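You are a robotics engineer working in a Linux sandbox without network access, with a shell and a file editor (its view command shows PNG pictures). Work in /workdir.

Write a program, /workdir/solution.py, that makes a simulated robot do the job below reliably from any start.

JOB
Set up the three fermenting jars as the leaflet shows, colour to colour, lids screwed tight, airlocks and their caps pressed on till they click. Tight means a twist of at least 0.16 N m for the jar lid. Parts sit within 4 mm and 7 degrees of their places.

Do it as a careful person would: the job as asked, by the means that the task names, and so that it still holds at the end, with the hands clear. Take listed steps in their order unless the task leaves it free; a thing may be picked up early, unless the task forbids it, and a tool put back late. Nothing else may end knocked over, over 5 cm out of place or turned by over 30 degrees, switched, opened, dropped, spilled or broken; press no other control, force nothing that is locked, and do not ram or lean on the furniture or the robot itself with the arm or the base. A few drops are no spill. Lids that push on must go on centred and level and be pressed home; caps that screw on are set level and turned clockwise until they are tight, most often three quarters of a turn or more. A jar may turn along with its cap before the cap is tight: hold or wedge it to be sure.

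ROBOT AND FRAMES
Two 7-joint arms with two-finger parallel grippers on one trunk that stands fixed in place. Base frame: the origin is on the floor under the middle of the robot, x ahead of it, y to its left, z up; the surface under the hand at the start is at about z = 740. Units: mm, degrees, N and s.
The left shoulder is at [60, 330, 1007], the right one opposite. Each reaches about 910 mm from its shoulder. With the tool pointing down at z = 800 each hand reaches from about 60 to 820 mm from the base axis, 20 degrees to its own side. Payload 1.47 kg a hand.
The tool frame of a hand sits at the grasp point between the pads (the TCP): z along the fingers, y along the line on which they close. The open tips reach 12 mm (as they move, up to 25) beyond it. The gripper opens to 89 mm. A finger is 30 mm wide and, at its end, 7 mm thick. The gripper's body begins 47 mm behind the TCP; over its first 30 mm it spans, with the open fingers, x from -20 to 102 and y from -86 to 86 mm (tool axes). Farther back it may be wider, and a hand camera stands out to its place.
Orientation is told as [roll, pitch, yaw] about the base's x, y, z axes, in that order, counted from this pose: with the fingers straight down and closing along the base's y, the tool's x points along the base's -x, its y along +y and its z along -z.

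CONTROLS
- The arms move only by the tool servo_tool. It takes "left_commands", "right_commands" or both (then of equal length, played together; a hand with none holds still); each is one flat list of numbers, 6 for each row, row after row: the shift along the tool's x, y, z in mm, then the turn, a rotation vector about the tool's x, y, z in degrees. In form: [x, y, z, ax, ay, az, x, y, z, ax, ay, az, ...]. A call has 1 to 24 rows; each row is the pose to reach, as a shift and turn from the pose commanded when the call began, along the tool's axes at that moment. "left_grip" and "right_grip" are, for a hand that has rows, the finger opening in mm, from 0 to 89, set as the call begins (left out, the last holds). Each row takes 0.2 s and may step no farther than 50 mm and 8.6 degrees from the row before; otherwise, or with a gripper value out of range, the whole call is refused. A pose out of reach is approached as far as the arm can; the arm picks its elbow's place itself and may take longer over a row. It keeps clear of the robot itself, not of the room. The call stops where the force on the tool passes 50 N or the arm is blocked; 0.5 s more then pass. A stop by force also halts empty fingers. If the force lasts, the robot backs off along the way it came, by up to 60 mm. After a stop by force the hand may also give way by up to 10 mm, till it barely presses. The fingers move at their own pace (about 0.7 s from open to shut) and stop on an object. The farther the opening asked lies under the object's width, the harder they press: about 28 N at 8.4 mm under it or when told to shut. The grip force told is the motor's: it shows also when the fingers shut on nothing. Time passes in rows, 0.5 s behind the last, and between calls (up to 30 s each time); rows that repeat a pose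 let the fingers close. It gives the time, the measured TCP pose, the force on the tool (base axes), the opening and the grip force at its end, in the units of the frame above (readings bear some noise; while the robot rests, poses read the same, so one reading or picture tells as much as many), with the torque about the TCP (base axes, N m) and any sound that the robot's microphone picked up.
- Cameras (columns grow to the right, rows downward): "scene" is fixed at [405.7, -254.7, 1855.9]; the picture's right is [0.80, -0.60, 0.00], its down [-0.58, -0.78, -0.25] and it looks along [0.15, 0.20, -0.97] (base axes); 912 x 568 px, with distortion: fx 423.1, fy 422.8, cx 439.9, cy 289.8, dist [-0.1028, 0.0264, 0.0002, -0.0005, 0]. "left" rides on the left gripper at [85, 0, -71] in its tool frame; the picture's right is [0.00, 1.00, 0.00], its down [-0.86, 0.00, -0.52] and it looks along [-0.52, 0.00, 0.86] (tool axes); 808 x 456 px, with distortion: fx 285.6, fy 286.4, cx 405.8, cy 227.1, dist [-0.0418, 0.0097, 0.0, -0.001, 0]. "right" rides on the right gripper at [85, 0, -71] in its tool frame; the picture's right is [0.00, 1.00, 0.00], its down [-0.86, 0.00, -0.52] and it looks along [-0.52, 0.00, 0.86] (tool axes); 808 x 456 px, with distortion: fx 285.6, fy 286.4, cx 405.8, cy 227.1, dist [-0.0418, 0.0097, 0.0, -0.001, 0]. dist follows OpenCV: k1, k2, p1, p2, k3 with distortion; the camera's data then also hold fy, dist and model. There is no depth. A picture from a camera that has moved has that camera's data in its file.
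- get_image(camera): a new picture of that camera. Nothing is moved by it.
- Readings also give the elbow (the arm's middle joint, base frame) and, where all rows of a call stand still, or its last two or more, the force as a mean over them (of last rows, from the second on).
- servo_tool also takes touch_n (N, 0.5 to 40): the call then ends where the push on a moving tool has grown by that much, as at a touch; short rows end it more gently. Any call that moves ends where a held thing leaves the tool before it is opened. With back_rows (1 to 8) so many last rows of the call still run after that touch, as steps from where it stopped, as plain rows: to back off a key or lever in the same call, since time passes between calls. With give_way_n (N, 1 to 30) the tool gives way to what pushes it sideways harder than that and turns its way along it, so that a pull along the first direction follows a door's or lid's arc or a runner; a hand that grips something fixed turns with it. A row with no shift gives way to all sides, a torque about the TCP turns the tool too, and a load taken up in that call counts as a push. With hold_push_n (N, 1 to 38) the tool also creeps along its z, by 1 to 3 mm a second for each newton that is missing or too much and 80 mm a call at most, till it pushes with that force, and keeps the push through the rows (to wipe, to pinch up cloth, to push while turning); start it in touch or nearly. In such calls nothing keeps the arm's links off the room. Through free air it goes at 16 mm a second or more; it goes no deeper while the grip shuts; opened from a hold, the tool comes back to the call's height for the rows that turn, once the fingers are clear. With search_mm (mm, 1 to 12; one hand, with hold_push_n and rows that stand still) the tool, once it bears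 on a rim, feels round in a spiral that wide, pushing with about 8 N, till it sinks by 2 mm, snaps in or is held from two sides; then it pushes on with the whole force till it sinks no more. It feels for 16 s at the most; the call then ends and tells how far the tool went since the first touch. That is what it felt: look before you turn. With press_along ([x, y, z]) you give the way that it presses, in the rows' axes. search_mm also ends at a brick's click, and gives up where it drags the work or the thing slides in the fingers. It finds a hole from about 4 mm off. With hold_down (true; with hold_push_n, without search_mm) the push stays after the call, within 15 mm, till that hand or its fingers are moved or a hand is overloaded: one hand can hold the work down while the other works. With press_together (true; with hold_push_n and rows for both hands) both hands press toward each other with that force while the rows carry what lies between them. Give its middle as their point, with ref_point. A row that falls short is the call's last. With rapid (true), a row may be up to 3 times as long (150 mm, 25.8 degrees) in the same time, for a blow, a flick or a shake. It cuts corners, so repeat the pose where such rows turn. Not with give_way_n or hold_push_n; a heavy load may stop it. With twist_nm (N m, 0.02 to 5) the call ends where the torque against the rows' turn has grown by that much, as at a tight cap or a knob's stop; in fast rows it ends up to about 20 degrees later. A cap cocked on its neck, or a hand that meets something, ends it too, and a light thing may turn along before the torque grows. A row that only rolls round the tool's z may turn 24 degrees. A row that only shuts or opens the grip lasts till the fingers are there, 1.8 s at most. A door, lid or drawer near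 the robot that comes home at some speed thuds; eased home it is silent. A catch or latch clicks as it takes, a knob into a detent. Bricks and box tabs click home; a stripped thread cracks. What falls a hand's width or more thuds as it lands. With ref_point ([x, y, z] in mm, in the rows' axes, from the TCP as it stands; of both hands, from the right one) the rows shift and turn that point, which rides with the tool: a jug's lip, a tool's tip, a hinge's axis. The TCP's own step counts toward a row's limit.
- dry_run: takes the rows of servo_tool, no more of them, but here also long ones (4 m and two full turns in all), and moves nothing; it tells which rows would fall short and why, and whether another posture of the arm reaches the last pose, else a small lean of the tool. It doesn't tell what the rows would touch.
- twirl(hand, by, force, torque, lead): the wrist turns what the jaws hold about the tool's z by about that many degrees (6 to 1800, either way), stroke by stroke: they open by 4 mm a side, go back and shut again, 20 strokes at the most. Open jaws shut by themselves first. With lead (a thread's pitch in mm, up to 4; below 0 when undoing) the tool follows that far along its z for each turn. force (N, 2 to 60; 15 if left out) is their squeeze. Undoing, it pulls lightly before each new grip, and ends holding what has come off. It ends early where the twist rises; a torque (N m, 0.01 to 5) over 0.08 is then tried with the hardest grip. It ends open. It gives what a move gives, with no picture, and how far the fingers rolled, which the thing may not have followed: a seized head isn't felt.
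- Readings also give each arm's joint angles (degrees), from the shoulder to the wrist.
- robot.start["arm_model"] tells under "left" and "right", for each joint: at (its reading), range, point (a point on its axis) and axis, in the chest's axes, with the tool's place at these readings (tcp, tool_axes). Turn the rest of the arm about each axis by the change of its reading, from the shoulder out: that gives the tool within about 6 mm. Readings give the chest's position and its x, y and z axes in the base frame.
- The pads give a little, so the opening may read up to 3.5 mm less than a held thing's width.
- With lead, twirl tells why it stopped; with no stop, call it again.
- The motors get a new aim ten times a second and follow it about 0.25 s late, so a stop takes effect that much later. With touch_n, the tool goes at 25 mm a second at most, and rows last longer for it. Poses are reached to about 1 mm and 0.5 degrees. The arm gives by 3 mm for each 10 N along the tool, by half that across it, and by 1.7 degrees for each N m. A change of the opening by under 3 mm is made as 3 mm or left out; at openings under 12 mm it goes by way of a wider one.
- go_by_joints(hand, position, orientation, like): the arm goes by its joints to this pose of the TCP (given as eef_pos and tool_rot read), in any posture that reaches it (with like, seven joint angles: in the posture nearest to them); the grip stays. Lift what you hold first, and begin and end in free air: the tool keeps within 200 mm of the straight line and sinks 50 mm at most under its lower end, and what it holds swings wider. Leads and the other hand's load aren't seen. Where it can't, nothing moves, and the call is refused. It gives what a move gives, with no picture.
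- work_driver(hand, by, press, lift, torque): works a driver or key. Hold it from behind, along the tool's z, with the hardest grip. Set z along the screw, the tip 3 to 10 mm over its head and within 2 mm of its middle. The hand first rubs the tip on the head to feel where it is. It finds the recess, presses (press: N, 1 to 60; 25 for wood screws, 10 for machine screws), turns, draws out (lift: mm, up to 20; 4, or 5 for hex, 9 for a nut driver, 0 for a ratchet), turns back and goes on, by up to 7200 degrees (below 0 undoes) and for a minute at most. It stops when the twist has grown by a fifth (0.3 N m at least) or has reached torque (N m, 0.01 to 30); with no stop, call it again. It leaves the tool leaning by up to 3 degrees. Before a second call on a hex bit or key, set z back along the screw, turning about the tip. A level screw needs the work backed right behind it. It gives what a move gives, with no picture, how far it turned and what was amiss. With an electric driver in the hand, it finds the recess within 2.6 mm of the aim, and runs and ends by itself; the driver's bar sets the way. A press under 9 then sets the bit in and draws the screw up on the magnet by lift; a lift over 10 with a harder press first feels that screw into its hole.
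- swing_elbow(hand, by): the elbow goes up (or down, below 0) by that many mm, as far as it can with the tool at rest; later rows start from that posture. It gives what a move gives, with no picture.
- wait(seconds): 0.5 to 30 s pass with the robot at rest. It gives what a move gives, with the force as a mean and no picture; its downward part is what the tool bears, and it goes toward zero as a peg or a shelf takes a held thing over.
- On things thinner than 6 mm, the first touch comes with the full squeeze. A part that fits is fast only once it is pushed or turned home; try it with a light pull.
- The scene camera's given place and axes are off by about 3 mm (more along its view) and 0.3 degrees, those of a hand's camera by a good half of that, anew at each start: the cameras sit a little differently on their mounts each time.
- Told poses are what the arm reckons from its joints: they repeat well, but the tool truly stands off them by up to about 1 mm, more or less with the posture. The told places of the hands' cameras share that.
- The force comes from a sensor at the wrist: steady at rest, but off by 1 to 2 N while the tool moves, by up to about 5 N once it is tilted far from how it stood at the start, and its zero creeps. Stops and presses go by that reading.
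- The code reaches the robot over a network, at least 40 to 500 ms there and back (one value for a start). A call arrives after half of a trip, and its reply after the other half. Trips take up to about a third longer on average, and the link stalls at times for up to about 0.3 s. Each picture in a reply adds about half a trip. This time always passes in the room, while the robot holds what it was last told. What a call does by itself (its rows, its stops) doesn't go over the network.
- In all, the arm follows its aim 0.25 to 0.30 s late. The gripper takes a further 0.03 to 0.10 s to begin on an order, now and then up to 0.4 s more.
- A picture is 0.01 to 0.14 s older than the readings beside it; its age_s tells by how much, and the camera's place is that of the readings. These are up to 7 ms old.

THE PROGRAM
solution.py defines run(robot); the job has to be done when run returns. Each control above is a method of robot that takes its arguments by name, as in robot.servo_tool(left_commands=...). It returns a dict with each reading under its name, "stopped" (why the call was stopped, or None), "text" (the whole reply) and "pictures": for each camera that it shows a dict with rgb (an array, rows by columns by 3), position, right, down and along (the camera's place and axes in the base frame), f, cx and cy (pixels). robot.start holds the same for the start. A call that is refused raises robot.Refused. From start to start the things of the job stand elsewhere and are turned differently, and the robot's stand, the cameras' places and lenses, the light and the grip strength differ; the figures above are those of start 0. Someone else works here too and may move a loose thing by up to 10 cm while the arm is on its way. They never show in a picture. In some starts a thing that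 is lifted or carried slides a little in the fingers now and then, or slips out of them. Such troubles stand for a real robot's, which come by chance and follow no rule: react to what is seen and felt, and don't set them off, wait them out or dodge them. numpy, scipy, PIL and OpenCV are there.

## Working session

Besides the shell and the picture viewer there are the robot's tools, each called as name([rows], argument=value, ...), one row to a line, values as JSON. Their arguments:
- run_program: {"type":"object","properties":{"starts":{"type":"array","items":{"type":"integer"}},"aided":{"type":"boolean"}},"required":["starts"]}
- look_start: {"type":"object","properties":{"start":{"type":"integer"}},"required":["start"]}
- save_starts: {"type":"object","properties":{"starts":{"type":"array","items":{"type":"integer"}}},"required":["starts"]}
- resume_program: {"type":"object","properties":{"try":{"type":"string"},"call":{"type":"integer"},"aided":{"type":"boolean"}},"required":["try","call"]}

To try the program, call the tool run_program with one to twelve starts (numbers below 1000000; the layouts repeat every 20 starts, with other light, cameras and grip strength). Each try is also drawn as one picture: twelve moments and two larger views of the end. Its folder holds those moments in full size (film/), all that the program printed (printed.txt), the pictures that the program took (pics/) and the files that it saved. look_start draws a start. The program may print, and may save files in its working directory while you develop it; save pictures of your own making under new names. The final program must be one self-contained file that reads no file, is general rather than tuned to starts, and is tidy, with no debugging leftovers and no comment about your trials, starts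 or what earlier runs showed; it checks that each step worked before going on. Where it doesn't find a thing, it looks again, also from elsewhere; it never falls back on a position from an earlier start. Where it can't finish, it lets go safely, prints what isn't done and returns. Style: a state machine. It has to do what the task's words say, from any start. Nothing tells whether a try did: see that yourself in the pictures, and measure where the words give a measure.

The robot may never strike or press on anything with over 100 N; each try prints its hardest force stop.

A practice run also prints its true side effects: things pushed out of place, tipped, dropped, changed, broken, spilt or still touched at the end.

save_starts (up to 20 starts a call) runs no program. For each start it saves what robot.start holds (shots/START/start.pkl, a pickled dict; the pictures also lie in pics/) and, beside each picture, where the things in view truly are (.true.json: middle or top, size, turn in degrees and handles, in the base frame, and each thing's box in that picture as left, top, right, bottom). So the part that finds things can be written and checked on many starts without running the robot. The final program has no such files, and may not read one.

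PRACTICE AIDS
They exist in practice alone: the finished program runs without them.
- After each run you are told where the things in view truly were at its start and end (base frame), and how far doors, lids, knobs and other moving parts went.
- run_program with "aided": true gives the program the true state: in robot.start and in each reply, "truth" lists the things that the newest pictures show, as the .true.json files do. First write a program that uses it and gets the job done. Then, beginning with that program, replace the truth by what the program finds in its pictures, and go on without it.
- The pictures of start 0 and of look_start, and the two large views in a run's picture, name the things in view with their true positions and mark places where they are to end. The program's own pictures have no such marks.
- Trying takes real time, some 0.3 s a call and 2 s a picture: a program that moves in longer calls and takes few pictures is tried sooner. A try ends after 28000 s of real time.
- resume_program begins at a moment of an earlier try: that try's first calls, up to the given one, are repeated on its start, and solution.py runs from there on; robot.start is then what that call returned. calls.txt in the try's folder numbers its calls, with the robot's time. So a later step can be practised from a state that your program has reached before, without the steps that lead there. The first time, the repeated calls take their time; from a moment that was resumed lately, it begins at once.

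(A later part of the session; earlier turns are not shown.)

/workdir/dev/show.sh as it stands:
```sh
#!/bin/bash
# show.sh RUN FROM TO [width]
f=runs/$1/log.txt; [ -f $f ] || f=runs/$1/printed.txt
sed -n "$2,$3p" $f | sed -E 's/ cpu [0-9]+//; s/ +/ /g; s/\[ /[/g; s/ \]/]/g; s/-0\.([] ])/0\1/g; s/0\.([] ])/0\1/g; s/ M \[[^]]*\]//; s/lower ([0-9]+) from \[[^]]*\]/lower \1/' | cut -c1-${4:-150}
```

run_program(starts=[106,111,113,114,115,116,117,119,109,103,102,100])

```text
start 106: the program ran to its end; ended at 989 s after 404 calls; force stops 0; side effects: none; picture: runs/023_start106/film.png
truly, at the start (base frame, mm): jar stand middle [475.0, -140.0, 755.0], turned 161.0 degrees; cabbage jar middle [721.0, 193.0, 778.0], turned -113.0 degrees; pickling weight middle [797.0, 33.0, 752.0], turned -17.0 degrees; airlock bell middle [666.0, -472.0, 755.0], turned -42.0 degrees; beetroot jar middle [733.0, 361.0, 778.0], turned 91.0 degrees; pickling weight middle [910.0, 251.0, 752.0], turned -175.0 degrees; airlock bell middle [650.0, -414.0, 755.0], turned 60.0 degrees; carrot jar middle [470.0, 10.0, 778.0], turned 72.0 degrees; pickling weight middle [407.0, 83.0, 752.0], turned -176.0 degrees; airlock bell middle [466.0, -302.0, 755.0], turned 160.0 degrees; wooden tamper middle [699.0, 33.0, 799.0], turned 129.0 degrees; date slate middle [718.0, -209.0, 770.0], turned -112.0 degrees; jar lid middle [628.0, 311.0, 751.0], turned 15.0 degrees; airlock cup middle [440.0, -423.0, 757.0], turned 63.0 degrees; airlock cap middle [621.0, -317.0, 746.0], turned 163.0 degrees; jar lid middle [638.0, 113.0, 751.0], turned 13.0 degrees
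truly, at the end (base frame, mm): jar stand middle [475.0, -140.0, 755.0], turned 160.0 degrees; cabbage jar middle [546.0, -170.0, 790.0], turned -109.0 degrees; pickling weight middle [475.0, -145.0, 812.0], turned -74.0 degrees; beetroot jar middle [474.0, -143.0, 790.0], turned 70.0 degrees; pickling weight middle [401.0, -121.0, 812.0], turned 51.0 degrees; carrot jar middle [402.0, -119.0, 790.0], turned -19.0 degrees; pickling weight middle [548.0, -168.0, 812.0], turned 149.0 degrees; wooden tamper middle [345.0, -98.0, 811.0], turned 80.0 degrees; date slate middle [604.0, -191.0, 782.0], turned -19.0 degrees; jar lid middle [546.0, -170.0, 828.0], turned -114.0 degrees; airlock cup middle [546.0, -170.0, 865.0], turned -50.0 degrees; airlock cap middle [546.0, -170.0, 898.0], turned -180.0 degrees; jar lid middle [474.0, -143.0, 827.0], turned -112.0 degrees; airlock cup middle [474.0, -143.0, 865.0], turned 121.0 degrees; airlock cap middle [474.0, -143.0, 898.0], turned 162.0 degrees; jar lid middle [402.0, -119.0, 827.0], turned 167.0 degrees
137 Trouble: the left arm did not get there (stopped in row 5 (left hand): the held thing left

start 111: the program ran to its end; ended at 1125 s after 440 calls; force stops 0; side effects: none; picture: runs/023_start111/film.png
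truly, at the start (base frame, mm): jar stand middle [499.0, -185.0, 755.0], turned 2.0 degrees; cabbage jar middle [411.0, 54.0, 778.0], turned -11.0 degrees; pickling weight middle [710.0, -47.0, 752.0], turned 26.0 degrees; airlock bell middle [454.0, -416.0, 755.0], turned 54.0 degrees; beetroot jar middle [781.0, 364.0, 778.0], turned 169.0 degrees; pickling weight middle [401.0, 222.0, 752.0], turned 172.0 degrees; airlock bell middle [852.0, -177.0, 755.0], turned -114.0 degrees; carrot jar middle [824.0, 123.0, 778.0], turned -132.0 degrees; pickling weight middle [517.0, 255.0, 752.0], turned -115.0 degrees; airlock bell middle [553.0, -292.0, 755.0], turned 156.0 degrees; wooden tamper middle [635.0, -84.0, 799.0], turned 12.0 degrees; date slate middle [765.0, -165.0, 770.0], turned -54.0 degrees; jar lid middle [677.0, 24.0, 751.0], turned 78.0 degrees; airlock cup middle [579.0, -416.0, 757.0], turned 134.0 degrees; airlock cap middle [756.0, -241.0, 746.0], turned -32.0 degrees; jar lid middle [472.0, -42.0, 751.0], turned -49.0 degrees
truly, at the end (base frame, mm): jar stand middle [499.0, -185.0, 755.0], turned 2.0 degrees; cabbage jar middle [424.0, -181.0, 790.0], turned -88.0 degrees; pickling weight middle [574.0, -176.0, 812.0], turned 51.0 degrees; airlock bell middle [499.0, -178.0, 878.0], turned 88.0 degrees; beetroot jar middle [500.0, -179.0, 790.0], turned -178.0 degrees; pickling weight middle [498.0, -181.0, 812.0], turned 128.0 degrees; carrot jar middle [575.0, -178.0, 790.0], turned -88.0 degrees; pickling weight middle [426.0, -182.0, 812.0], turned -175.0 degrees; airlock bell middle [575.0, -177.0, 878.0], turned 149.0 degrees; wooden tamper middle [635.0, -175.0, 811.0], turned -9.0 degrees; date slate middle [361.0, -183.0, 782.0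], turned 2.0 degrees; jar lid middle [424.0, -181.0, 828.0], turned -15.0 degrees; airlock cup middle [424.0, -181.0, 865.0], turned 129.0 degrees; airlock cap middle [424.0, -181.0, 898.0], turned -60.0 degrees; jar lid middle [500.0, -179.0, 827.0], turned -143.0 degrees; airlock cup middle [500.0, -179.0, 865.0], turned 98.0 degrees
208 Trouble: the cabbage jar, or something beside it, has been moved
266 Trouble: the cabbage jar does not go in
508 Trouble: the purple lid does not go in

start 113: the program ran to its end; ended at 980 s after 428 calls; force stops 0; side effects: none; picture: runs/023_start113/film.png
truly, at the start (base frame, mm): jar stand middle [517.0, -60.0, 755.0], turned -2.0 degrees; cabbage jar middle [567.0, 61.0, 778.0], turned -13.0 degrees; pickling weight middle [666.0, 52.0, 752.0], turned -172.0 degrees; airlock bell middle [604.0, -363.0, 755.0], turned 116.0 degrees; beetroot jar middle [702.0, 401.0, 778.0], turned 176.0 degrees; pickling weight middle [926.0, 237.0, 752.0], turned 82.0 degrees; airlock bell middle [796.0, -273.0, 755.0], turned 8.0 degrees; carrot jar middle [585.0, 265.0, 778.0], turned -72.0 degrees; pickling weight middle [427.0, 62.0, 752.0], turned 6.0 degrees; airlock bell middle [573.0, -155.0, 755.0], turned 148.0 degrees; wooden tamper middle [708.0, -233.0, 799.0], turned 33.0 degrees; date slate middle [510.0, -173.0, 770.0], turned 95.0 degrees; jar lid middle [342.0, 187.0, 751.0], turned -89.0 degrees; airlock cup middle [839.0, -449.0, 757.0], turned -39.0 degrees; airlock cap middle [492.0, -295.0, 746.0], turned 3.0 degrees; jar lid middle [459.0, 175.0, 751.0], turned -101.0 degrees
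truly, at the end (base frame, mm): jar stand middle [517.0, -60.0, 755.0], turned -3.0 degrees; cabbage jar middle [442.0, -51.0, 790.0], turned -2.0 degrees; pickling weight middle [596.0, -58.0, 812.0], turned -178.0 degrees; beetroot jar middle [518.0, -56.0, 790.0], turned 178.0 degrees; pickling weight middle [440.0, -52.0, 812.0], turned -26.0 degrees; carrot jar middle [594.0, -59.0, 790.0], turned -92.0 degrees; pickling weight middle [519.0, -55.0, 812.0], turned -7.0 degrees; wooden tamper middle [654.0, -62.0, 811.0], turned 25.0 degrees; date slate middle [379.0, -50.0, 782.0], turned -3.0 degrees; jar lid middle [442.0, -51.0, 828.0], turned -142.0 degrees; airlock cup middle [442.0, -51.0, 865.0], turned -91.0 degrees; airlock cap middle [442.0, -51.0, 898.0], turned 27.0 degrees; jar lid middle [518.0, -56.0, 827.0], turned 159.0 degrees; airlock cup middle [518.0, -56.0, 865.0], turned -90.0 degrees; airlock cap middle [518.0, -56.0, 898.0], turned 111.0 degrees; jar lid middle [594.0, -59.0, 827.0], turned -127.0 degrees
541 Trouble: the orange airlock does not go in
914 Trouble: the stand is not where it was
938 Trouble: the stand is not where it was

start 114: the program ran to its end; ended at 990 s after 379 calls; force stops 0; side effects: none; picture: runs/023_start114/film.png
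truly, at the start (base frame, mm): jar stand middle [590.0, 0.0, 755.0], turned -90.0 degrees; cabbage jar middle [835.0, 263.0, 778.0], turned 82.0 degrees; pickling weight middle [694.0, -53.0, 752.0], turned 103.0 degrees; airlock bell middle [654.0, -414.0, 755.0], turned -56.0 degrees; beetroot jar middle [651.0, 355.0, 778.0], turned 99.0 degrees; pickling weight middle [552.0, 292.0, 752.0], turned -59.0 degrees; airlock bell middle [632.0, -300.0, 755.0], turned 75.0 degrees; carrot jar middle [778.0, 421.0, 778.0], turned 16.0 degrees; pickling weight middle [754.0, 322.0, 752.0], turned -170.0 degrees; airlock bell middle [412.0, -354.0, 755.0], turned -106.0 degrees; wooden tamper middle [463.0, -56.0, 799.0], turned -5.0 degrees; date slate middle [642.0, 257.0, 770.0], turned 177.0 degrees; jar lid middle [668.0, 452.0, 751.0], turned -157.0 degrees; airlock cup middle [743.0, -162.0, 757.0], turned 32.0 degrees; airlock cap middle [534.0, -364.0, 746.0], turned 24.0 degrees; jar lid middle [460.0, 34.0, 751.0], turned 61.0 degrees
truly, at the end (base frame, mm): jar stand middle [590.0, 0.0, 755.0], turned -90.0 degrees; cabbage jar middle [595.0, 77.0, 790.0], turned 1.0 degrees; pickling weight middle [596.0, -77.0, 812.0], turned 103.0 degrees; beetroot jar middle [595.0, 0.0, 790.0], turned 1.0 degrees; carrot jar middle [596.0, -76.0, 790.0], turned -90.0 degrees; wooden tamper middle [595.0, -136.0, 811.0], turned -133.0 degrees; date slate middle [594.0, 138.0, 782.0], turned -90.0 degrees; jar lid middle [595.0, 77.0, 828.0], turned 40.0 degrees; airlock cup middle [595.0, 77.0, 865.0], turned 173.0 degrees; airlock cap middle [595.0, 77.0, 898.0], turned 67.0 degrees; jar lid middle [595.0, 0.0, 827.0], turned -35.0 degrees; airlock cup middle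 [595.0, 0.0, 865.0], turned -129.0 degrees; airlock cap middle [595.0, 0.0, 898.0], turned -42.0 degrees; jar lid middle [596.0, -76.0, 827.0], turned -129.0 degrees; airlock cup middle [596.0, -76.0, 865.0], turned -61.0 degrees; airlock cap middle [596.0, -76.0, 898.0], turned -127.0 degrees
328 Trouble: the fingers missed the orange lid
335 Trouble: the orange lid, or something beside it, has been moved

start 115: the program ran to its end; ended at 1000 s after 424 calls; force stops 0; side effects: none; picture: runs/023_start115/film.png
truly, at the start (base frame, mm): jar stand middle [590.0, -88.0, 755.0], turned -90.0 degrees; cabbage jar middle [676.0, 335.0, 778.0], turned 167.0 degrees; pickling weight middle [729.0, 170.0, 752.0], turned 24.0 degrees; airlock bell middle [464.0, -122.0, 755.0], turned -81.0 degrees; beetroot jar middle [547.0, 206.0, 778.0], turned 172.0 degrees; pickling weight middle [594.0, 133.0, 752.0], turned -115.0 degrees; airlock bell middle [863.0, -345.0, 755.0], turned 156.0 degrees; carrot jar middle [430.0, 329.0, 778.0], turned -11.0 degrees; pickling weight middle [635.0, 236.0, 752.0], turned 136.0 degrees; airlock bell middle [617.0, -372.0, 755.0], turned 53.0 degrees; wooden tamper middle [719.0, -182.0, 799.0], turned -133.0 degrees; date slate middle [697.0, 95.0, 770.0], turned -94.0 degrees; jar lid middle [809.0, 401.0, 751.0], turned -97.0 degrees; airlock cup middle [634.0, -580.0, 757.0], turned 16.0 degrees; airlock cap middle [442.0, -326.0, 746.0], turned 27.0 degrees; jar lid middle [426.0, 32.0, 751.0], turned 55.0 degrees
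truly, at the end (base frame, mm): jar stand middle [590.0, -88.0, 755.0], turned -91.0 degrees; cabbage jar middle [596.0, -12.0, 790.0], turned 89.0 degrees; pickling weight middle [594.0, -87.0, 812.0], turned -49.0 degrees; beetroot jar middle [595.0, -88.0, 790.0], turned 89.0 degrees; pickling weight middle [596.0, -164.0, 812.0], turned -177.0 degrees; carrot jar middle [595.0, -164.0, 790.0], turned 90.0 degrees; wooden tamper middle [593.0, -223.0, 811.0], turned 137.0 degrees; date slate middle [596.0, 51.0, 782.0], turned -90.0 degrees; jar lid middle [596.0, -12.0, 827.0], turned 75.0 degrees; airlock cup middle [596.0, -12.0, 865.0], turned -60.0 degrees; airlock cap middle [596.0, -12.0, 898.0], turned 56.0 degrees; jar lid middle [595.0, -88.0, 827.0], turned -42.0 degrees; airlock cup middle [595.0, -88.0, 865.0], turned 175.0 degrees; airlock cap middle [595.0, -88.0, 898.0], turned -19.0 degrees; jar lid middle [595.0, -164.0, 827.0], turned -137.0 degrees; airlock cup middle [595.0, -164.0, 865.0], turned -59.0 degrees

start 116: the program ran to its end; ended at 974 s after 443 calls; force stops 0; side effects: none; picture: runs/023_start116/film.png
truly, at the start (base frame, mm): jar stand middle [578.0, -25.0, 755.0], turned -92.0 degrees; cabbage jar middle [781.0, 193.0, 778.0], turned 57.0 degrees; pickling weight middle [710.0, 340.0, 752.0], turned -134.0 degrees; airlock bell middle [585.0, -341.0, 755.0], turned 144.0 degrees; beetroot jar middle [597.0, 320.0, 778.0], turned -160.0 degrees; pickling weight middle [513.0, 432.0, 752.0], turned -50.0 degrees; airlock bell middle [812.0, -67.0, 755.0], turned -92.0 degrees; carrot jar middle [688.0, 256.0, 778.0], turned -159.0 degrees; pickling weight middle [448.0, 75.0, 752.0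], turned 156.0 degrees; airlock bell middle [478.0, -304.0, 755.0], turned 173.0 degrees; wooden tamper middle [595.0, 207.0, 799.0], turned 138.0 degrees; date slate middle [440.0, 255.0, 770.0], turned -14.0 degrees; jar lid middle [885.0, 378.0, 751.0], turned 122.0 degrees; airlock cup middle [706.0, -84.0, 757.0], turned -152.0 degrees; airlock cap middle [401.0, -350.0, 746.0], turned 173.0 degrees; jar lid middle [723.0, 94.0, 751.0], turned 96.0 degrees
truly, at the end (base frame, mm): jar stand middle [579.0, -25.0, 755.0], turned -92.0 degrees; cabbage jar middle [587.0, 52.0, 790.0], turned -1.0 degrees; pickling weight middle [588.0, 53.0, 812.0], turned -149.0 degrees; beetroot jar middle [584.0, -24.0, 790.0], turned 89.0 degrees; pickling weight middle [584.0, -26.0, 812.0], turned -82.0 degrees; carrot jar middle [581.0, -101.0, 790.0], turned 87.0 degrees; pickling weight middle [583.0, -102.0, 812.0], turned 122.0 degrees; wooden tamper middle [577.0, -161.0, 811.0], turned 9.0 degrees; date slate middle [589.0, 112.0, 782.0], turned 88.0 degrees; jar lid middle [587.0, 52.0, 828.0], turned -54.0 degrees; airlock cup middle [587.0, 52.0, 865.0], turned 64.0 degrees; airlock cap middle [587.0, 52.0, 898.0], turned 114.0 degrees; jar lid middle [584.0, -24.0, 828.0], turned -37.0 degrees; airlock cup middle [584.0, -24.0, 865.0], turned -51.0 degrees; airlock cap middle [584.0, -24.0, 898.0], turned -99.0 degrees; jar lid middle [581.0, -101.0, 828.0], turned 17.0 degrees
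164 Trouble: the beetroot jar has slid in the fingers
915 Trouble: the tamper does not go in
940 Trouble: the tamper has slid in the fingers

start 117: the program ran to its end; ended at 1008 s after 369 calls; force stops 0; side effects: none; picture: runs/023_start117/film.png
truly, at the start (base frame, mm): jar stand middle [599.0, -79.0, 755.0], turned -83.0 degrees; cabbage jar middle [530.0, 266.0, 778.0], turned 172.0 degrees; pickling weight middle [810.0, 221.0, 752.0], turned -65.0 degrees; airlock bell middle [811.0, -64.0, 755.0], turned -109.0 degrees; beetroot jar middle [613.0, 366.0, 778.0], turned -41.0 degrees; pickling weight middle [646.0, 130.0, 752.0], turned 98.0 degrees; airlock bell middle [496.0, -211.0, 755.0], turned -159.0 degrees; carrot jar middle [748.0, 82.0, 778.0], turned 87.0 degrees; pickling weight middle [571.0, 138.0, 752.0], turned 96.0 degrees; airlock bell middle [558.0, -295.0, 755.0], turned 108.0 degrees; wooden tamper middle [475.0, 27.0, 799.0], turned 136.0 degrees; date slate middle [706.0, -1.0, 770.0], turned -108.0 degrees; jar lid middle [722.0, 302.0, 751.0], turned 148.0 degrees; airlock cup middle [424.0, -126.0, 757.0], turned -19.0 degrees; airlock cap middle [855.0, -339.0, 746.0], turned -100.0 degrees; jar lid middle [456.0, 180.0, 751.0], turned -166.0 degrees
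truly, at the end (base frame, mm): jar stand middle [599.0, -79.0, 755.0], turned -83.0 degrees; cabbage jar middle [595.0, -2.0, 790.0], turned 98.0 degrees; pickling weight middle [597.0, -2.0, 812.0], turned -145.0 degrees; beetroot jar middle [605.0, -78.0, 790.0], turned -82.0 degrees; pickling weight middle [604.0, -77.0, 812.0], turned 13.0 degrees; airlock bell middle [603.0, -78.0, 878.0], turned -124.0 degrees; carrot jar middle [615.0, -154.0, 790.0], turned 7.0 degrees; pickling weight middle [615.0, -155.0, 812.0], turned 27.0 degrees; wooden tamper middle [621.0, -214.0, 811.0], turned 31.0 degrees; date slate middle [587.0, 59.0, 782.0], turned 97.0 degrees; jar lid middle [595.0, -2.0, 828.0], turned 5.0 degrees; airlock cup middle [595.0, -2.0, 865.0], turned 147.0 degrees; airlock cap middle [595.0, -2.0, 898.0], turned -40.0 degrees; jar lid middle [605.0, -78.0, 828.0], turned 91.0 degrees; airlock cup middle [605.0, -78.0, 865.0], turned 120.0 degrees; airlock cap middle [605.0, -78.0, 898.0], turned 152.0 degrees

start 119: the program ran to its end; ended at 1020 s after 415 calls; force stops 0; side effects: none; picture: runs/023_start119/film.png
truly, at the start (base frame, mm): jar stand middle [645.0, 65.0, 755.0], turned -4.0 degrees; cabbage jar middle [790.0, 370.0, 778.0], turned 76.0 degrees; pickling weight middle [683.0, 437.0, 752.0], turned 177.0 degrees; airlock bell middle [806.0, -281.0, 755.0], turned -134.0 degrees; beetroot jar middle [719.0, 261.0, 778.0], turned -17.0 degrees; pickling weight middle [653.0, 519.0, 752.0], turned 10.0 degrees; airlock bell middle [585.0, -50.0, 755.0], turned 128.0 degrees; carrot jar middle [606.0, 393.0, 778.0], turned -27.0 degrees; pickling weight middle [558.0, 190.0, 752.0], turned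 -28.0 degrees; airlock bell middle [522.0, -27.0, 755.0], turned -162.0 degrees; wooden tamper middle [485.0, -119.0, 799.0], turned 14.0 degrees; date slate middle [506.0, 312.0, 770.0], turned -49.0 degrees; jar lid middle [583.0, 292.0, 751.0], turned -54.0 degrees; airlock cup middle [558.0, -155.0, 757.0], turned 177.0 degrees; airlock cap middle [416.0, -145.0, 746.0], turned 131.0 degrees; jar lid middle [917.0, 382.0, 751.0], turned -141.0 degrees
truly, at the end (base frame, mm): jar stand middle [645.0, 65.0, 755.0], turned -5.0 degrees; cabbage jar middle [570.0, 77.0, 790.0], turned 84.0 degrees; beetroot jar middle [646.0, 70.0, 790.0], turned -5.0 degrees; carrot jar middle [721.0, 63.0, 790.0], turned -4.0 degrees; wooden tamper middle [781.0, 57.0, 811.0], turned 98.0 degrees; date slate middle [508.0, 82.0, 782.0], turned -5.0 degrees; jar lid middle [570.0, 77.0, 827.0], turned -164.0 degrees; airlock cup middle [570.0, 77.0, 865.0], turned 70.0 degrees; airlock cap middle [570.0, 77.0, 898.0], turned 118.0 degrees; jar lid middle [646.0, 70.0, 827.0], turned 138.0 degrees; airlock cup middle [646.0, 70.0, 865.0], turned -98.0 degrees; airlock cap middle [646.0, 70.0, 898.0], turned 2.0 degrees; jar lid middle [721.0, 63.0, 828.0], turned -32.0 degrees; airlock cup middle [721.0, 63.0, 865.0], turned 101.0 degrees; airlock cap middle [721.0, 63.0, 898.0], turned 147.0 degrees; drying block middle [725.0, -255.0, 748.0], turned -90.0 degrees

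start 109: the program ran to its end; ended at 900 s after 391 calls; force stops 0; side effects: none; picture: runs/023_start109/film.png
truly, at the start (base frame, mm): jar stand middle [468.0, -25.0, 755.0], turned 0.0 degrees; cabbage jar middle [534.0, 293.0, 778.0], turned 144.0 degrees; pickling weight middle [795.0, 375.0, 752.0], turned -159.0 degrees; airlock bell middle [396.0, -206.0, 755.0], turned 42.0 degrees; beetroot jar middle [737.0, 110.0, 778.0], turned -70.0 degrees; pickling weight middle [642.0, 145.0, 752.0], turned 139.0 degrees; airlock bell middle [535.0, -247.0, 755.0], turned 105.0 degrees; carrot jar middle [894.0, 243.0, 778.0], turned -42.0 degrees; pickling weight middle [400.0, 350.0, 752.0], turned -27.0 degrees; airlock bell middle [519.0, -293.0, 755.0], turned -54.0 degrees; wooden tamper middle [794.0, -314.0, 799.0], turned -39.0 degrees; date slate middle [634.0, -294.0, 770.0], turned -21.0 degrees; jar lid middle [668.0, 434.0, 751.0], turned -34.0 degrees; airlock cup middle [514.0, -149.0, 757.0], turned 104.0 degrees; airlock cap middle [617.0, -462.0, 746.0], turned 22.0 degrees; jar lid middle [512.0, 94.0, 751.0], turned -105.0 degrees
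truly, at the end (base frame, mm): jar stand middle [468.0, -26.0, 755.0], turned 0.0 degrees; cabbage jar middle [392.0, -21.0, 790.0], turned -179.0 degrees; pickling weight middle [393.0, -21.0, 812.0], turned 102.0 degrees; airlock bell middle [392.0, -21.0, 878.0], turned 63.0 degrees; beetroot jar middle [468.0, -21.0, 790.0], turned -90.0 degrees; pickling weight middle [544.0, -19.0, 812.0], turned 114.0 degrees; airlock bell middle [545.0, -20.0, 878.0], turned 68.0 degrees; carrot jar middle [545.0, -20.0, 790.0], turned -90.0 degrees; pickling weight middle [468.0, -19.0, 812.0], turned -63.0 degrees; airlock bell middle [468.0, -21.0, 878.0], turned -28.0 degrees; wooden tamper middle [605.0, -22.0, 811.0], turned 98.0 degrees; date slate middle [330.0, -20.0, 782.0], turned 180.0 degrees; jar lid middle [392.0, -21.0, 828.0], turned -166.0 degrees; airlock cup middle [392.0, -21.0, 865.0], turned 165.0 degrees; airlock cap middle [392.0, -21.0, 898.0], turned 82.0 degrees; jar lid middle [468.0, -21.0, 827.0], turned 92.0 degrees
567 Trouble: the right arm did not get there (stopped in row 5 (right hand): the held thing le

start 103: the program ran to its end; ended at 1114 s after 415 calls; force stops 0; side effects: none; picture: runs/023_start103/film.png
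truly, at the start (base frame, mm): jar stand middle [595.0, 102.0, 755.0], turned -91.0 degrees; cabbage jar middle [590.0, 363.0, 778.0], turned 169.0 degrees; pickling weight middle [341.0, 147.0, 752.0], turned 16.0 degrees; airlock bell middle [796.0, -105.0, 755.0], turned 119.0 degrees; beetroot jar middle [693.0, 238.0, 778.0], turned -99.0 degrees; pickling weight middle [701.0, 404.0, 752.0], turned 75.0 degrees; airlock bell middle [671.0, -562.0, 755.0], turned 164.0 degrees; carrot jar middle [792.0, 361.0, 778.0], turned 8.0 degrees; pickling weight middle [692.0, 317.0, 752.0], turned 178.0 degrees; airlock bell middle [628.0, -323.0, 755.0], turned -136.0 degrees; wooden tamper middle [717.0, -97.0, 799.0], turned -8.0 degrees; date slate middle [655.0, -142.0, 770.0], turned -55.0 degrees; jar lid middle [561.0, 440.0, 751.0], turned -180.0 degrees; airlock cup middle [423.0, -279.0, 757.0], turned 88.0 degrees; airlock cap middle [806.0, -307.0, 746.0], turned -97.0 degrees; jar lid middle [755.0, 154.0, 751.0], turned 12.0 degrees
truly, at the end (base frame, mm): jar stand middle [595.0, 102.0, 755.0], turned -91.0 degrees; cabbage jar middle [603.0, 177.0, 790.0], turned 179.0 degrees; beetroot jar middle [600.0, 102.0, 790.0], turned -180.0 degrees; carrot jar middle [598.0, 27.0, 790.0], turned -91.0 degrees; wooden tamper middle [596.0, -34.0, 811.0], turned 28.0 degrees; date slate middle [603.0, 239.0, 782.0], turned -92.0 degrees; jar lid middle [603.0, 177.0, 828.0], turned 17.0 degrees; airlock cup middle [603.0, 177.0, 865.0], turned -70.0 degrees; airlock cap middle [603.0, 177.0, 898.0], turned -23.0 degrees; jar lid middle [600.0, 102.0, 828.0], turned 177.0 degrees; airlock cup middle [600.0, 102.0, 865.0], turned -161.0 degrees; airlock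 cap middle [600.0, 102.0, 898.0], turned 46.0 degrees; jar lid middle [598.0, 27.0, 827.0], turned -122.0 degrees; airlock cup middle [598.0, 27.0, 865.0], turned -95.0 degrees; airlock cap middle [598.0, 27.0, 898.0], turned 91.0 degrees; drying block middle [696.0, -378.0, 748.0], turned -94.0 degrees
178 Trouble: the left arm did not get there (stopped in row 5 (left hand): the held thing left
362 Trouble: the fingers missed the green lid
367 Trouble: the green lid, or something beside it, has been moved

start 102: the program ran to its end; ended at 903 s after 392 calls; force stops 0; side effects: none; picture: runs/023_start102/film.png
truly, at the start (base frame, mm): jar stand middle [581.0, -142.0, 755.0], turned -91.0 degrees; cabbage jar middle [716.0, 230.0, 778.0], turned -1.0 degrees; pickling weight middle [759.0, -90.0, 752.0], turned -83.0 degrees; airlock bell middle [473.0, -585.0, 755.0], turned 157.0 degrees; beetroot jar middle [631.0, 306.0, 778.0], turned -159.0 degrees; pickling weight middle [533.0, 342.0, 752.0], turned 145.0 degrees; airlock bell middle [490.0, -214.0, 755.0], turned 138.0 degrees; carrot jar middle [640.0, 142.0, 778.0], turned 5.0 degrees; pickling weight middle [897.0, 235.0, 752.0], turned -1.0 degrees; airlock bell middle [703.0, -157.0, 755.0], turned 10.0 degrees; wooden tamper middle [465.0, -347.0, 799.0], turned 83.0 degrees; date slate middle [780.0, -23.0, 770.0], turned -50.0 degrees; jar lid middle [740.0, 144.0, 751.0], turned 57.0 degrees; airlock cup middle [381.0, -299.0, 757.0], turned -98.0 degrees; airlock cap middle [533.0, -481.0, 746.0], turned -143.0 degrees; jar lid middle [673.0, 51.0, 751.0], turned -177.0 degrees
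truly, at the end (base frame, mm): jar stand middle [582.0, -142.0, 755.0], turned -92.0 degrees; cabbage jar middle [589.0, -67.0, 790.0], turned -2.0 degrees; beetroot jar middle [587.0, -142.0, 790.0], turned 179.0 degrees; carrot jar middle [586.0, -218.0, 790.0], turned 88.0 degrees; pickling weight middle [585.0, -220.0, 812.0], turned -65.0 degrees; wooden tamper middle [584.0, -279.0, 811.0], turned 6.0 degrees; date slate middle [589.0, -5.0, 782.0], turned -92.0 degrees; jar lid middle [589.0, -67.0, 828.0], turned -69.0 degrees; airlock cup middle [589.0, -67.0, 865.0], turned -73.0 degrees; airlock cap middle [589.0, -67.0, 898.0], turned -100.0 degrees; jar lid middle [587.0, -142.0, 828.0], turned 179.0 degrees; airlock cup middle [587.0, -142.0, 865.0], turned 146.0 degrees; airlock cap middle [587.0, -142.0, 898.0], turned -105.0 degrees; jar lid middle [586.0, -218.0, 828.0], turned 61.0 degrees; airlock cup middle [586.0, -218.0, 865.0], turned -51.0 degrees; airlock cap middle [586.0, -218.0, 898.0], turned -25.0 degrees
152 Trouble: the beetroot jar, or something beside it, has been moved
196 Trouble: the carrot jar sat askew in the fingers
549 Trouble: the purple airlock, or something beside it, has been moved
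597 Trouble: the orange airlock has slid in the fingers

start 100: the program ran to its end; ended at 978 s after 422 calls; force stops 0; side effects: none; picture: runs/023_start100/film.png
truly, at the start (base frame, mm): jar stand middle [620.0, -50.0, 755.0], turned -99.0 degrees; cabbage jar middle [674.0, 202.0, 778.0], turned 33.0 degrees; pickling weight middle [445.0, 96.0, 752.0], turned 11.0 degrees; airlock bell middle [882.0, -367.0, 755.0], turned -69.0 degrees; beetroot jar middle [691.0, 446.0, 778.0], turned -64.0 degrees; pickling weight middle [430.0, -23.0, 752.0], turned 109.0 degrees; airlock bell middle [616.0, -413.0, 755.0], turned -128.0 degrees; carrot jar middle [758.0, -1.0, 778.0], turned -42.0 degrees; pickling weight middle [558.0, 293.0, 752.0], turned -50.0 degrees; airlock bell middle [664.0, -436.0, 755.0], turned 3.0 degrees; wooden tamper middle [753.0, -96.0, 799.0], turned -30.0 degrees; date slate middle [775.0, 145.0, 770.0], turned 38.0 degrees; jar lid middle [502.0, 183.0, 751.0], turned -68.0 degrees; airlock cup middle [462.0, -120.0, 757.0], turned 176.0 degrees; airlock cap middle [471.0, -298.0, 746.0], turned 0.0 degrees; jar lid middle [825.0, 307.0, 751.0], turned 68.0 degrees
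truly, at the end (base frame, mm): jar stand middle [620.0, -49.0, 755.0], turned -99.0 degrees; cabbage jar middle [638.0, 25.0, 790.0], turned 81.0 degrees; pickling weight middle [610.0, -127.0, 812.0], turned -27.0 degrees; beetroot jar middle [625.0, -51.0, 790.0], turned 170.0 degrees; carrot jar middle [613.0, -125.0, 790.0], turned -99.0 degrees; wooden tamper middle [601.0, -184.0, 811.0], turned 35.0 degrees; date slate middle [647.0, 86.0, 782.0], turned -100.0 degrees; jar lid middle [638.0, 25.0, 827.0], turned 155.0 degrees; airlock cup middle [638.0, 25.0, 865.0], turned -61.0 degrees; airlock cap middle [638.0, 25.0, 898.0], turned -17.0 degrees; jar lid middle [625.0, -51.0, 827.0], turned -98.0 degrees; airlock cup middle [625.0, -51.0, 865.0], turned -81.0 degrees; airlock cap middle [625.0, -51.0, 898.0], turned -16.0 degrees; jar lid middle [613.0, -125.0, 827.0], turned -63.0 degrees; airlock cup middle [613.0, -125.0, 865.0], turned -54.0 degrees; airlock cap middle [613.0, -125.0, 898.0], turned 4.0 degrees
120 Trouble: the cabbage jar, or something beside it, has been moved
546 Trouble: the green airlock does not go in
```

```bash
cd /workdir; for s in 106 111 113 114 115 116 117 119 109 103 102 100; do d=runs/023_start$s; echo "$s [$(grep -oE "heard[^']*" $d/log.txt | sort | uniq -c | tr -s ' ' | tr '\n' ';' | cut -c1-120)] rolled $(grep -oE "fingers rolled[^']*" $d/log.txt | grep -oE '[0-9.]+' | tr '\n' ' ') bells $(grep 'sits bell' $d/log.txt | awk '{print $4,$5}' | tr '\n' ' ') weights $(grep 'sits weight' $d/log.txt | awk '{print $4,$5}' | tr '\n' ' ')"; done; for p in "114:fingers missed" "103:fingers missed"; do s=${p%%:*}; n=$(grep -n "${p#*:}" runs/023_start$s/log.txt | head -1 | cut -d: -f1); echo "== $s"; dev/show.sh 023_start$s $((n-5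)) $((n+5)) 140; done
```

```text
106 [ 6 heard: snap;] rolled 451.0 445.0 454.0  bells True 0.32 True 0.35 True 0.33  weights True 0.43 True 0.51 True 0.48 
111 [ 6 heard: snap;] rolled 449.0 440.0 449.0  bells True 0.30 True 0.34 True 0.28  weights True 0.47 True 0.34 True 0.43 
113 [ 6 heard: snap;] rolled 435.0 445.0 430.0  bells True 0.23 True 0.30 True 0.29  weights True 0.40 True 0.50 True 0.48 
114 [ 6 heard: snap;] rolled 445.0 455.0 446.0  bells True 0.34 True 0.28 True 0.37  weights True 0.43 True 0.48 True 0.33 
115 [ 6 heard: snap;] rolled 448.0 432.0 442.0  bells True 0.26 True 0.37 True 0.37  weights True 0.42 True 0.50 True 0.47 
116 [ 6 heard: snap;] rolled 454.0 444.0 450.0  bells True 0.30 True 0.38 True 0.34  weights True 0.33 True 0.38 True 0.38 
117 [ 6 heard: snap;] rolled 449.0 434.0 444.0  bells True 0.41 True 0.37 True 0.27  weights True 0.35 True 0.50 True 0.40 
119 [ 6 heard: snap;] rolled 430.0 440.0 424.0  bells True 0.30 True 0.40 True 0.31  weights True 0.49 True 0.56 True 0.38 
109 [ 6 heard: snap;] rolled 446.0 455.0 439.0  bells True 0.35 True 0.36 True 0.35  weights True 0.54 True 0.54 True 0.47 
103 [ 6 heard: snap;] rolled 454.0 443.0 444.0  bells True 0.43 True 0.38 True 0.30  weights True 0.40 True 0.40 True 0.40 
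102 [ 6 heard: snap;] rolled 450.0 454.0 429.0  bells True 0.35 True 0.36 True 0.33  weights True 0.36 True 0.34 True 0.49 
100 [ 6 heard: snap;] rolled 450.0 434.0 450.0  bells True 0.39 True 0.38 True 0.32  weights True 0.37 True 0.43 True 0.33 
== 114
 310 verify l [594.2 76.2 895.2] yaw 165 lean 0 o 22.9 j [37, 28, -14, 93, 7, 60, 6]
== 310 orange lid at [363.1 66.3 751.3] -> carrot jar: right w 52 cost 0.4 leans [0, 0] psi [15, 34]
 x35 measure orange lid True 0.56 moved [0.8 0.2 0] [0 0 0]
 319 approach r [363. 66.8 829.5] yaw -113 lean 0 o 65.9 j [15, 21, 39, 120, -18, 45, -2]
 lower 5 to [1.2 0.9 0.9] touch False F [0.5 0.2 -0.1] o 65.9
Trouble: the fingers missed the orange lid
 331 recover r [363.9 66.5 830.2] yaw -112 lean 0 o 60.9 j [16, 21, 39, 120, -18, 45, -2]
== 331 orange lid at [363.9 66.5 751.3] -> carrot jar: right w 52 cost 0.4 leans [0, 0] psi [-15, 34]
 x36 measure orange lid False 0.00 moved [0 0 0] [0 0 0]
 seek orange lid [429. 115.] 0.55
Trouble: the orange lid, or something beside it, has been moved
== 103
== 348 green lid at [559.9 440.7 751.3] -> cabbage jar: left w 52 cost 0.2 leans [0, 0] psi [2, -40]
 x39 measure green lid True 0.59 moved [0.3 -1. 0] [0 0 0.1]
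 x39 measure orange lid True 0.45 moved [-1.3 -1.9 0] [0 0 0]
 353 approach l [559.6 441. 829.8] yaw -165 lean 0 o 65.5 j [2, 19, -16, 118, 7, 44, -3]
 lower 5 to [-0.6 -0.1 -0.3] touch False F [-0.2 1. -0.3] o 65.5
Trouble: the fingers missed the green lid
 365 recover l [559.7 439.8 829.9] yaw -165 lean 0 o 60.8 j [4, 19, -18, 118, 8, 44, -4]
== 365 green lid at [560.2 439.7 751.3] -> cabbage jar: left w 52 cost 0.2 leans [0, 0] psi [3, -40]
 x40 measure green lid False 0.00 moved [0 0 0] [0 0 0]
 seek green lid [526. 516.] 0.60
Trouble: the green lid, or something beside it, has been moved
```

```bash
cd /workdir && for p in "111:cabbage jar does not go" "111:purple lid does not" "113:orange airlock does not" "100:green airlock does not" "116:tamper does not go"; do s=${p%%:*}; n=$(grep -n "${p#*:}" runs/023_start$s/log.txt | head -1 | cut -d: -f1); echo "== $s"; dev/show.sh 023_start$s $((n-19)) $((n+9)) 130 | grep -v " seat \|elbow\|recover"; done
```

```text
== 111
 x24 measure cabbage jar True 0.40 moved [-0.3 -0.5 0] [0 0 -0.5]
 x24 measure weight True 0.67 moved [-1.6 -0.3 0] [0 0 0]
 x24 measure green lid True 0.56 moved [-2.7 -2.4 0] [0 0 0.1]
 214 approach r [400 127.8 862.2] yaw -102 lean 0 o 68.8 j [30, 28, 27, 101, -15, 55, -15]
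 lower 5 to [0.5 0 0.1] touch False F [0.3 0.2 0.2] o 68.8
 222 grasp r [399.5 128.3 798.3] yaw -102 lean 0 o 55.9 j [32, 34, 24, 103, -18, 48, -13]
 228 carry r [425.3 -181.2 840.5] yaw -178 lean 0 o 55.9 j [10, -2, 12, 142, 1, 40, 20]
 x25 in hand cabbage jar [-0.1 0.1 0.2 0 -0.1 0] score 0.46
 lower 6 to [-0.6 0 27.3] touch True part-goal [-0.3 -0.3 17.3] F [-0.1 0.2 -2.4] o 55.9
 x26 in hand cabbage jar [-0.2 0.1 0 0 0 0] score 0.47
 lower 6 to [-0.8 -0.5 25.9] touch True part-goal [-1.6 0.1 15.9] F [-1.3 -0.5 -1.2] o 55.9
 x27 in hand cabbage jar [0.1 0.1 0.2 0 0.2 0] score 0.46
 lower 6 to [0.4 -0.1 28.1] touch True part-goal [0.2 -1.5 18.1] F [0.2 0.3 -2.2] o 55.9
 x28 in hand cabbage jar [-0.2 0 0 0 -0.1 0] score 0.48
 lower 6 to [0.6 0 27.9] touch True part-goal [1.7 1.1 17.9] F [0.1 0.3 -2.] o 55.9
 x31 measure stand True 0.64 moved [-1.9 -0.2 0] [0 0 0]
Trouble: the cabbage jar does not go in
 276 carry r [424.2 -183.5 840] yaw -178 lean 0 o 55.9 j [2, -3, 20, 143, 1, 40, 18]
 x32 in hand cabbage jar [0.1 0 -0.4 0 0 0] score 0.45
 lower 6 to [0.5 0 10.7] touch True part-goal [-0.9 -0.6 0.7] F [0.1 0.5 -2.2] o 55.9
 x33 sits cabbage jar True 0.37
 287 verify r [422.9 -183.1 898.] yaw -178 lean 0 o 64.3 j [3, -10, 19, 140, 4, 50, 17]
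== 287 weight at [712.1 -49. 752.6] -> carrot jar: right w 13.8 cost 0.4 leans [0, 0] psi [-31, 0]
 x34 measure weight True 0.52 moved [-1.3 1.4 0] [0 0 0]
== 111
 lower 5 to [-0.3 0.5 0.3] touch False F [0 0.3 0] o 65.2
 464 grasp r [471.3 -42.2 765.3] yaw -142 lean 0 o 52.0 j [20, 26, 16, 121, -12, 35, 6]
 469 carry r [499.3 -179.6 865.6] yaw -163 lean 0 o 52.0 j [8, 7, 11, 127, -2, 46, 3]
 x47 in hand purple lid [-0.1 -0.1 -0.4 0 0.1 0] score 0.57
 x47 measure beetroot jar True 0.27 moved [0 -0.1 0] [0 0 -0.1]
 lower 5 to [-0.2 -0.4 20] touch True part-goal [-0.2 -0.4 11.] F [0.1 0.4 -0.2] o 52.0
 x48 in hand purple lid [0 0.1 0 0 0 0] score 0.57
 x48 measure beetroot jar True 0.27 moved [0.2 -0.2 0] [0 0 0]
 lower 5 to [0.4 0.2 20.6] touch True part-goal [-0.1 0.8 11.6] F [0 -0.1 -0.1] o 52.0
 x49 in hand purple lid [0 0.1 0 0 -0.5 0] score 0.57
 x49 measure beetroot jar True 0.27 moved [0.1 0 0] [0 0 0.5]
 lower 5 to [-0.3 0.8 19.8] touch True part-goal [-0.3 -0.3 10.8] F [0.2 0.4 -0.1] o 52.0
 x50 in hand purple lid [-0.2 0.1 -0.2 0 -0.2 0] score 0.55
 x50 measure beetroot jar True 0.30 moved [0.1 -0.3 0] [0 0 -0.7]
 lower 5 to [-0.2 -0.2 20.3] touch True part-goal [0.5 0.8 11.3] F [0 0.1 -0.4] o 52.0
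 x53 measure beetroot jar True 0.56 moved [-0.4 -0.2 -0.2] [0 0 0.5]
Trouble: the purple lid does not go in
 515 carry r [498.2 -179.5 864.] yaw -148 lean 1 o 52.0 j [12, 6, 6, 128, -1, 45, -13]
 x54 in hand purple lid [-0.1 0.1 0.4 0 -2.6 0] score 0.57
 x54 measure beetroot jar True 0.35 moved [-0.1 0 0.1] [0 0 -0.2]
 lower 5 to [1. -0.5 14.1] touch True part-goal [-0.6 -0.7 5.1] F [0.7 0.4 0.7] o 52.0
 x55 measure purple lid True 0.55 moved [-0.6 -0.3 0.4] [0 0 0]
 lower 5 to [0.2 -0.4 0] touch False F [0.4 0.4 -0.3] o 61.2
 * ['fingers rolled: 440.0', 'strokes: 5', 'stopped: the twist at the wrist rose to the torque asked for']
== 113
 509 carry r [599.6 -70.5 914.] yaw 118 lean 45 o 34.0 j [8, 37, 4, 81, 41, 80, 59]
 x45 in hand orange airlock [0 0 1.8 0 -3.9 0] score 0.40
 x45 measure stand True 0.44 moved [0.9 1.4 0] [0 0 0.1]
 x45 measure orange lid True 0.49 moved [0.4 0.7 0.2] [0 0 0]
 lower 5 to [0.5 -0.6 19.2] touch True part-goal [0.6 -1. 10.1] F [-0.5 0.1 -0.4] o 34.0
 x46 in hand orange airlock [-0.3 0 0 0 0.3 0] score 0.41
 x46 measure orange lid True 0.55 moved [-0.3 -0.2 0.1] [0 0 0]
 lower 5 to [0.2 -0.1 18.1] touch True part-goal [-0.3 0.5 9.2] F [-1.1 0 -0.2] o 34.0
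 x47 in hand orange airlock [0 -0.1 0.2 0 0.4 0] score 0.42
 x47 measure orange lid True 0.53 moved [-0.2 0 0] [0 0 0]
 lower 5 to [-0.7 0.8 17.7] touch True part-goal [-0.7 -0.1 8.8] F [-1.3 0.8 0.1] o 34.0
 x48 in hand orange airlock [-0.1 -0.1 0.2 0 0.3 0] score 0.43
 x48 measure orange lid True 0.50 moved [-0.1 -0.1 0] [0 0 0]
 lower 5 to [0.6 0.1 18.9] touch True part-goal [0.6 1.1 10] F [-1. 0 -0.6] o 34.0
 x51 measure orange lid True 0.48 moved [1.1 -0.6 0] [0 0 0]
Trouble: the orange airlock does not go in
 551 carry r [601.5 -69.7 914.7] yaw 117 lean 42 o 34.0 j [14, 37, -5, 80, 43, 81, 59]
 x52 in hand orange airlock [0 0 0.2 0 0.2 0] score 0.44
 x52 measure orange lid True 0.54 moved [-0.6 0.5 0.1] [0 0 0]
 lower 5 to [-0.2 0.4 11.] touch True part-goal [-1.9 0.1 2.] F [-1.1 1.2 1.2] o 34.0
 * ['heard: snap']
 lower 28 to [0.2 -0.1 26.3] touch True part-goal [-1.7 0.5 0.5] F [-2.7 1.8 0.3] o 34.0
== 562 purple airlock at [370.3 -359.7 757.] -> purple lid: right w 33.6 cost 3.1 leans [45, 45] psi [-113, -104]
== 100
 x46 in hand green airlock [0.2 0 -0.4 0 -0.9 0] score 0.34
 x46 measure stand True 0.21 moved [0.5 -1.4 0] [0 0 0.6]
 x46 measure green lid True 0.48 moved [-0.9 0.4 0.2] [0 0 0]
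 lower 5 to [0.4 0.6 17.7] touch True part-goal [0.6 0.8 8.7] F [-0.6 0.4 0.9] o 33.6
 x47 in hand green airlock [-0.2 0 0.5 0 -3. 0] score 0.43
 x47 measure green lid True 0.50 moved [0.1 0.6 -0.1] [0 0 0]
 lower 5 to [0.2 0.1 18.8] touch True part-goal [-0.1 0.4 9.8] F [0.2 0 -0.1] o 33.6
 x48 in hand green airlock [0.4 0 -0.3 0 1. 0] score 0.37
 x48 measure green lid True 0.48 moved [-0.1 -0.1 -0.1] [0 0 0]
 lower 5 to [-0.4 -0.3 18.6] touch True part-goal [-0.5 -1.3 9.7] F [0.3 0.3 -0.1] o 33.6
 x49 in hand green airlock [0.1 0.1 -0.2 0 0.7 0] score 0.35
 x49 measure stand False 0.18 moved [0 0 0] [0 0 0]
 x49 measure green lid True 0.47 moved [0.1 0.2 0] [0 0 0]
 lower 5 to [0.3 0.3 17.5] touch True part-goal [0.8 1.6 8.6] F [-0.1 0 -0.2] o 33.6
 x52 measure stand True 0.51 moved [-1.6 2.6 0] [0 0 -0.4]
 x52 measure green lid True 0.50 moved [0.7 -1. -0.2] [0 0 0]
Trouble: the green airlock does not go in
 556 carry r [642.1 11. 909.3] yaw 111 lean 58 o 33.6 j [5, 51, 15, 67, 48, 77, 67]
 x53 in hand green airlock [0.2 0 -0.2 0 0.6 0] score 0.39
 x53 measure stand False 0.20 moved [0 0 0] [0 0 0]
 x53 measure green lid True 0.49 moved [0.1 -1.2 -0.3] [0 0 0]
 lower 5 to [0.5 -0.2 10.1] touch True part-goal [-1. -0.1 1.2] F [0.6 0.5 1.1] o 33.6
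 * ['heard: snap']
 lower 28 to [0.9 0.7 26.7] touch True part-goal [-0.6 1.1 0] F [1. 0.2 2.3] o 33.6
== 116
 x80 sits slate True 0.42
 868 verify l [589.5 113.6 942.7] yaw -92 lean 0 o 14.8 j [22, 20, 0, 94, 0, 65, 110]
== 868 tamper at [400 -280 798.5] -> stand: right w 24 cost 0.1 leans [0, 0] psi [-1, -88]
 x81 measure tamper True 0.53 moved [-1.7 0.4 0] [0 0 0]
 873 approach r [399.9 -279.9 926.] yaw -173 lean 0 o 38.0 j [10, -22, -1, 146, -1, 56, 2]
 lower 5 to [0.5 0.5 0.3] touch False F [-0.7 -0.3 0.3] o 38.0
 879 grasp r [398.8 -279.1 862.5] yaw -173 lean 0 o 23.6 j [10, -15, -2, 152, 0, 43, 1]
 886 carry r [577.8 -160.9 905.3] yaw 110 lean 1 o 23.6 j [10, 17, 9, 106, -3, 57, 90]
 x82 in hand tamper [3.4 0.1 -0.1 0 3.6 0] score 0.43
 lower 5 to [0.1 -0.4 26.4] touch True part-goal [0 -0.7 17.4] F [-0.2 0.1 0.1] o 24.0
 x83 in hand tamper [3.1 0 -0.5 0 4. 0] score 0.36
 lower 5 to [0 0 26.6] touch True part-goal [-0.9 1.3 17.6] F [-0.1 0.4 -0.2] o 24.0
 x84 in hand tamper [3.3 -0.1 -0.5 0 4.4 0] score 0.32
 lower 5 to [0.5 -0.3 26.3] touch True part-goal [0.8 -1. 17.3] F [-0.2 -0.3 0.2] o 24.0
 x85 in hand tamper [3.4 0 -0.8 0 3.4 0] score 0.31
 lower 5 to [0.2 0.2 26.7] touch True part-goal [1.4 1. 17.7] F [0.6 0.5 -1.] o 23.6
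Trouble: the tamper does not go in
 926 carry r [578.5 -164. 903.5] yaw 103 lean 15 o 23.6 j [-3, 18, 17, 106, 12, 57, 84]
 x89 in hand tamper [3.2 -0.1 -1.2 0.1 5.2 0] score 0.32
 lower 5 to [0.4 -0.4 26.1] touch True part-goal [-1.5 -0.7 17.1] F [0.5 0.1 -0.5] o 23.6
 x90 in hand tamper [3.2 0 -1.3 0 4.1 0] score 0.29
 lower 5 to [0.1 -0.1 25.6] touch True part-goal [1.2 -0.6 16.7] F [0.3 0.1 0.4] o 23.6
 x91 in hand tamper [3.3 0 -1.5 0 5.8 0] score 0.29
```

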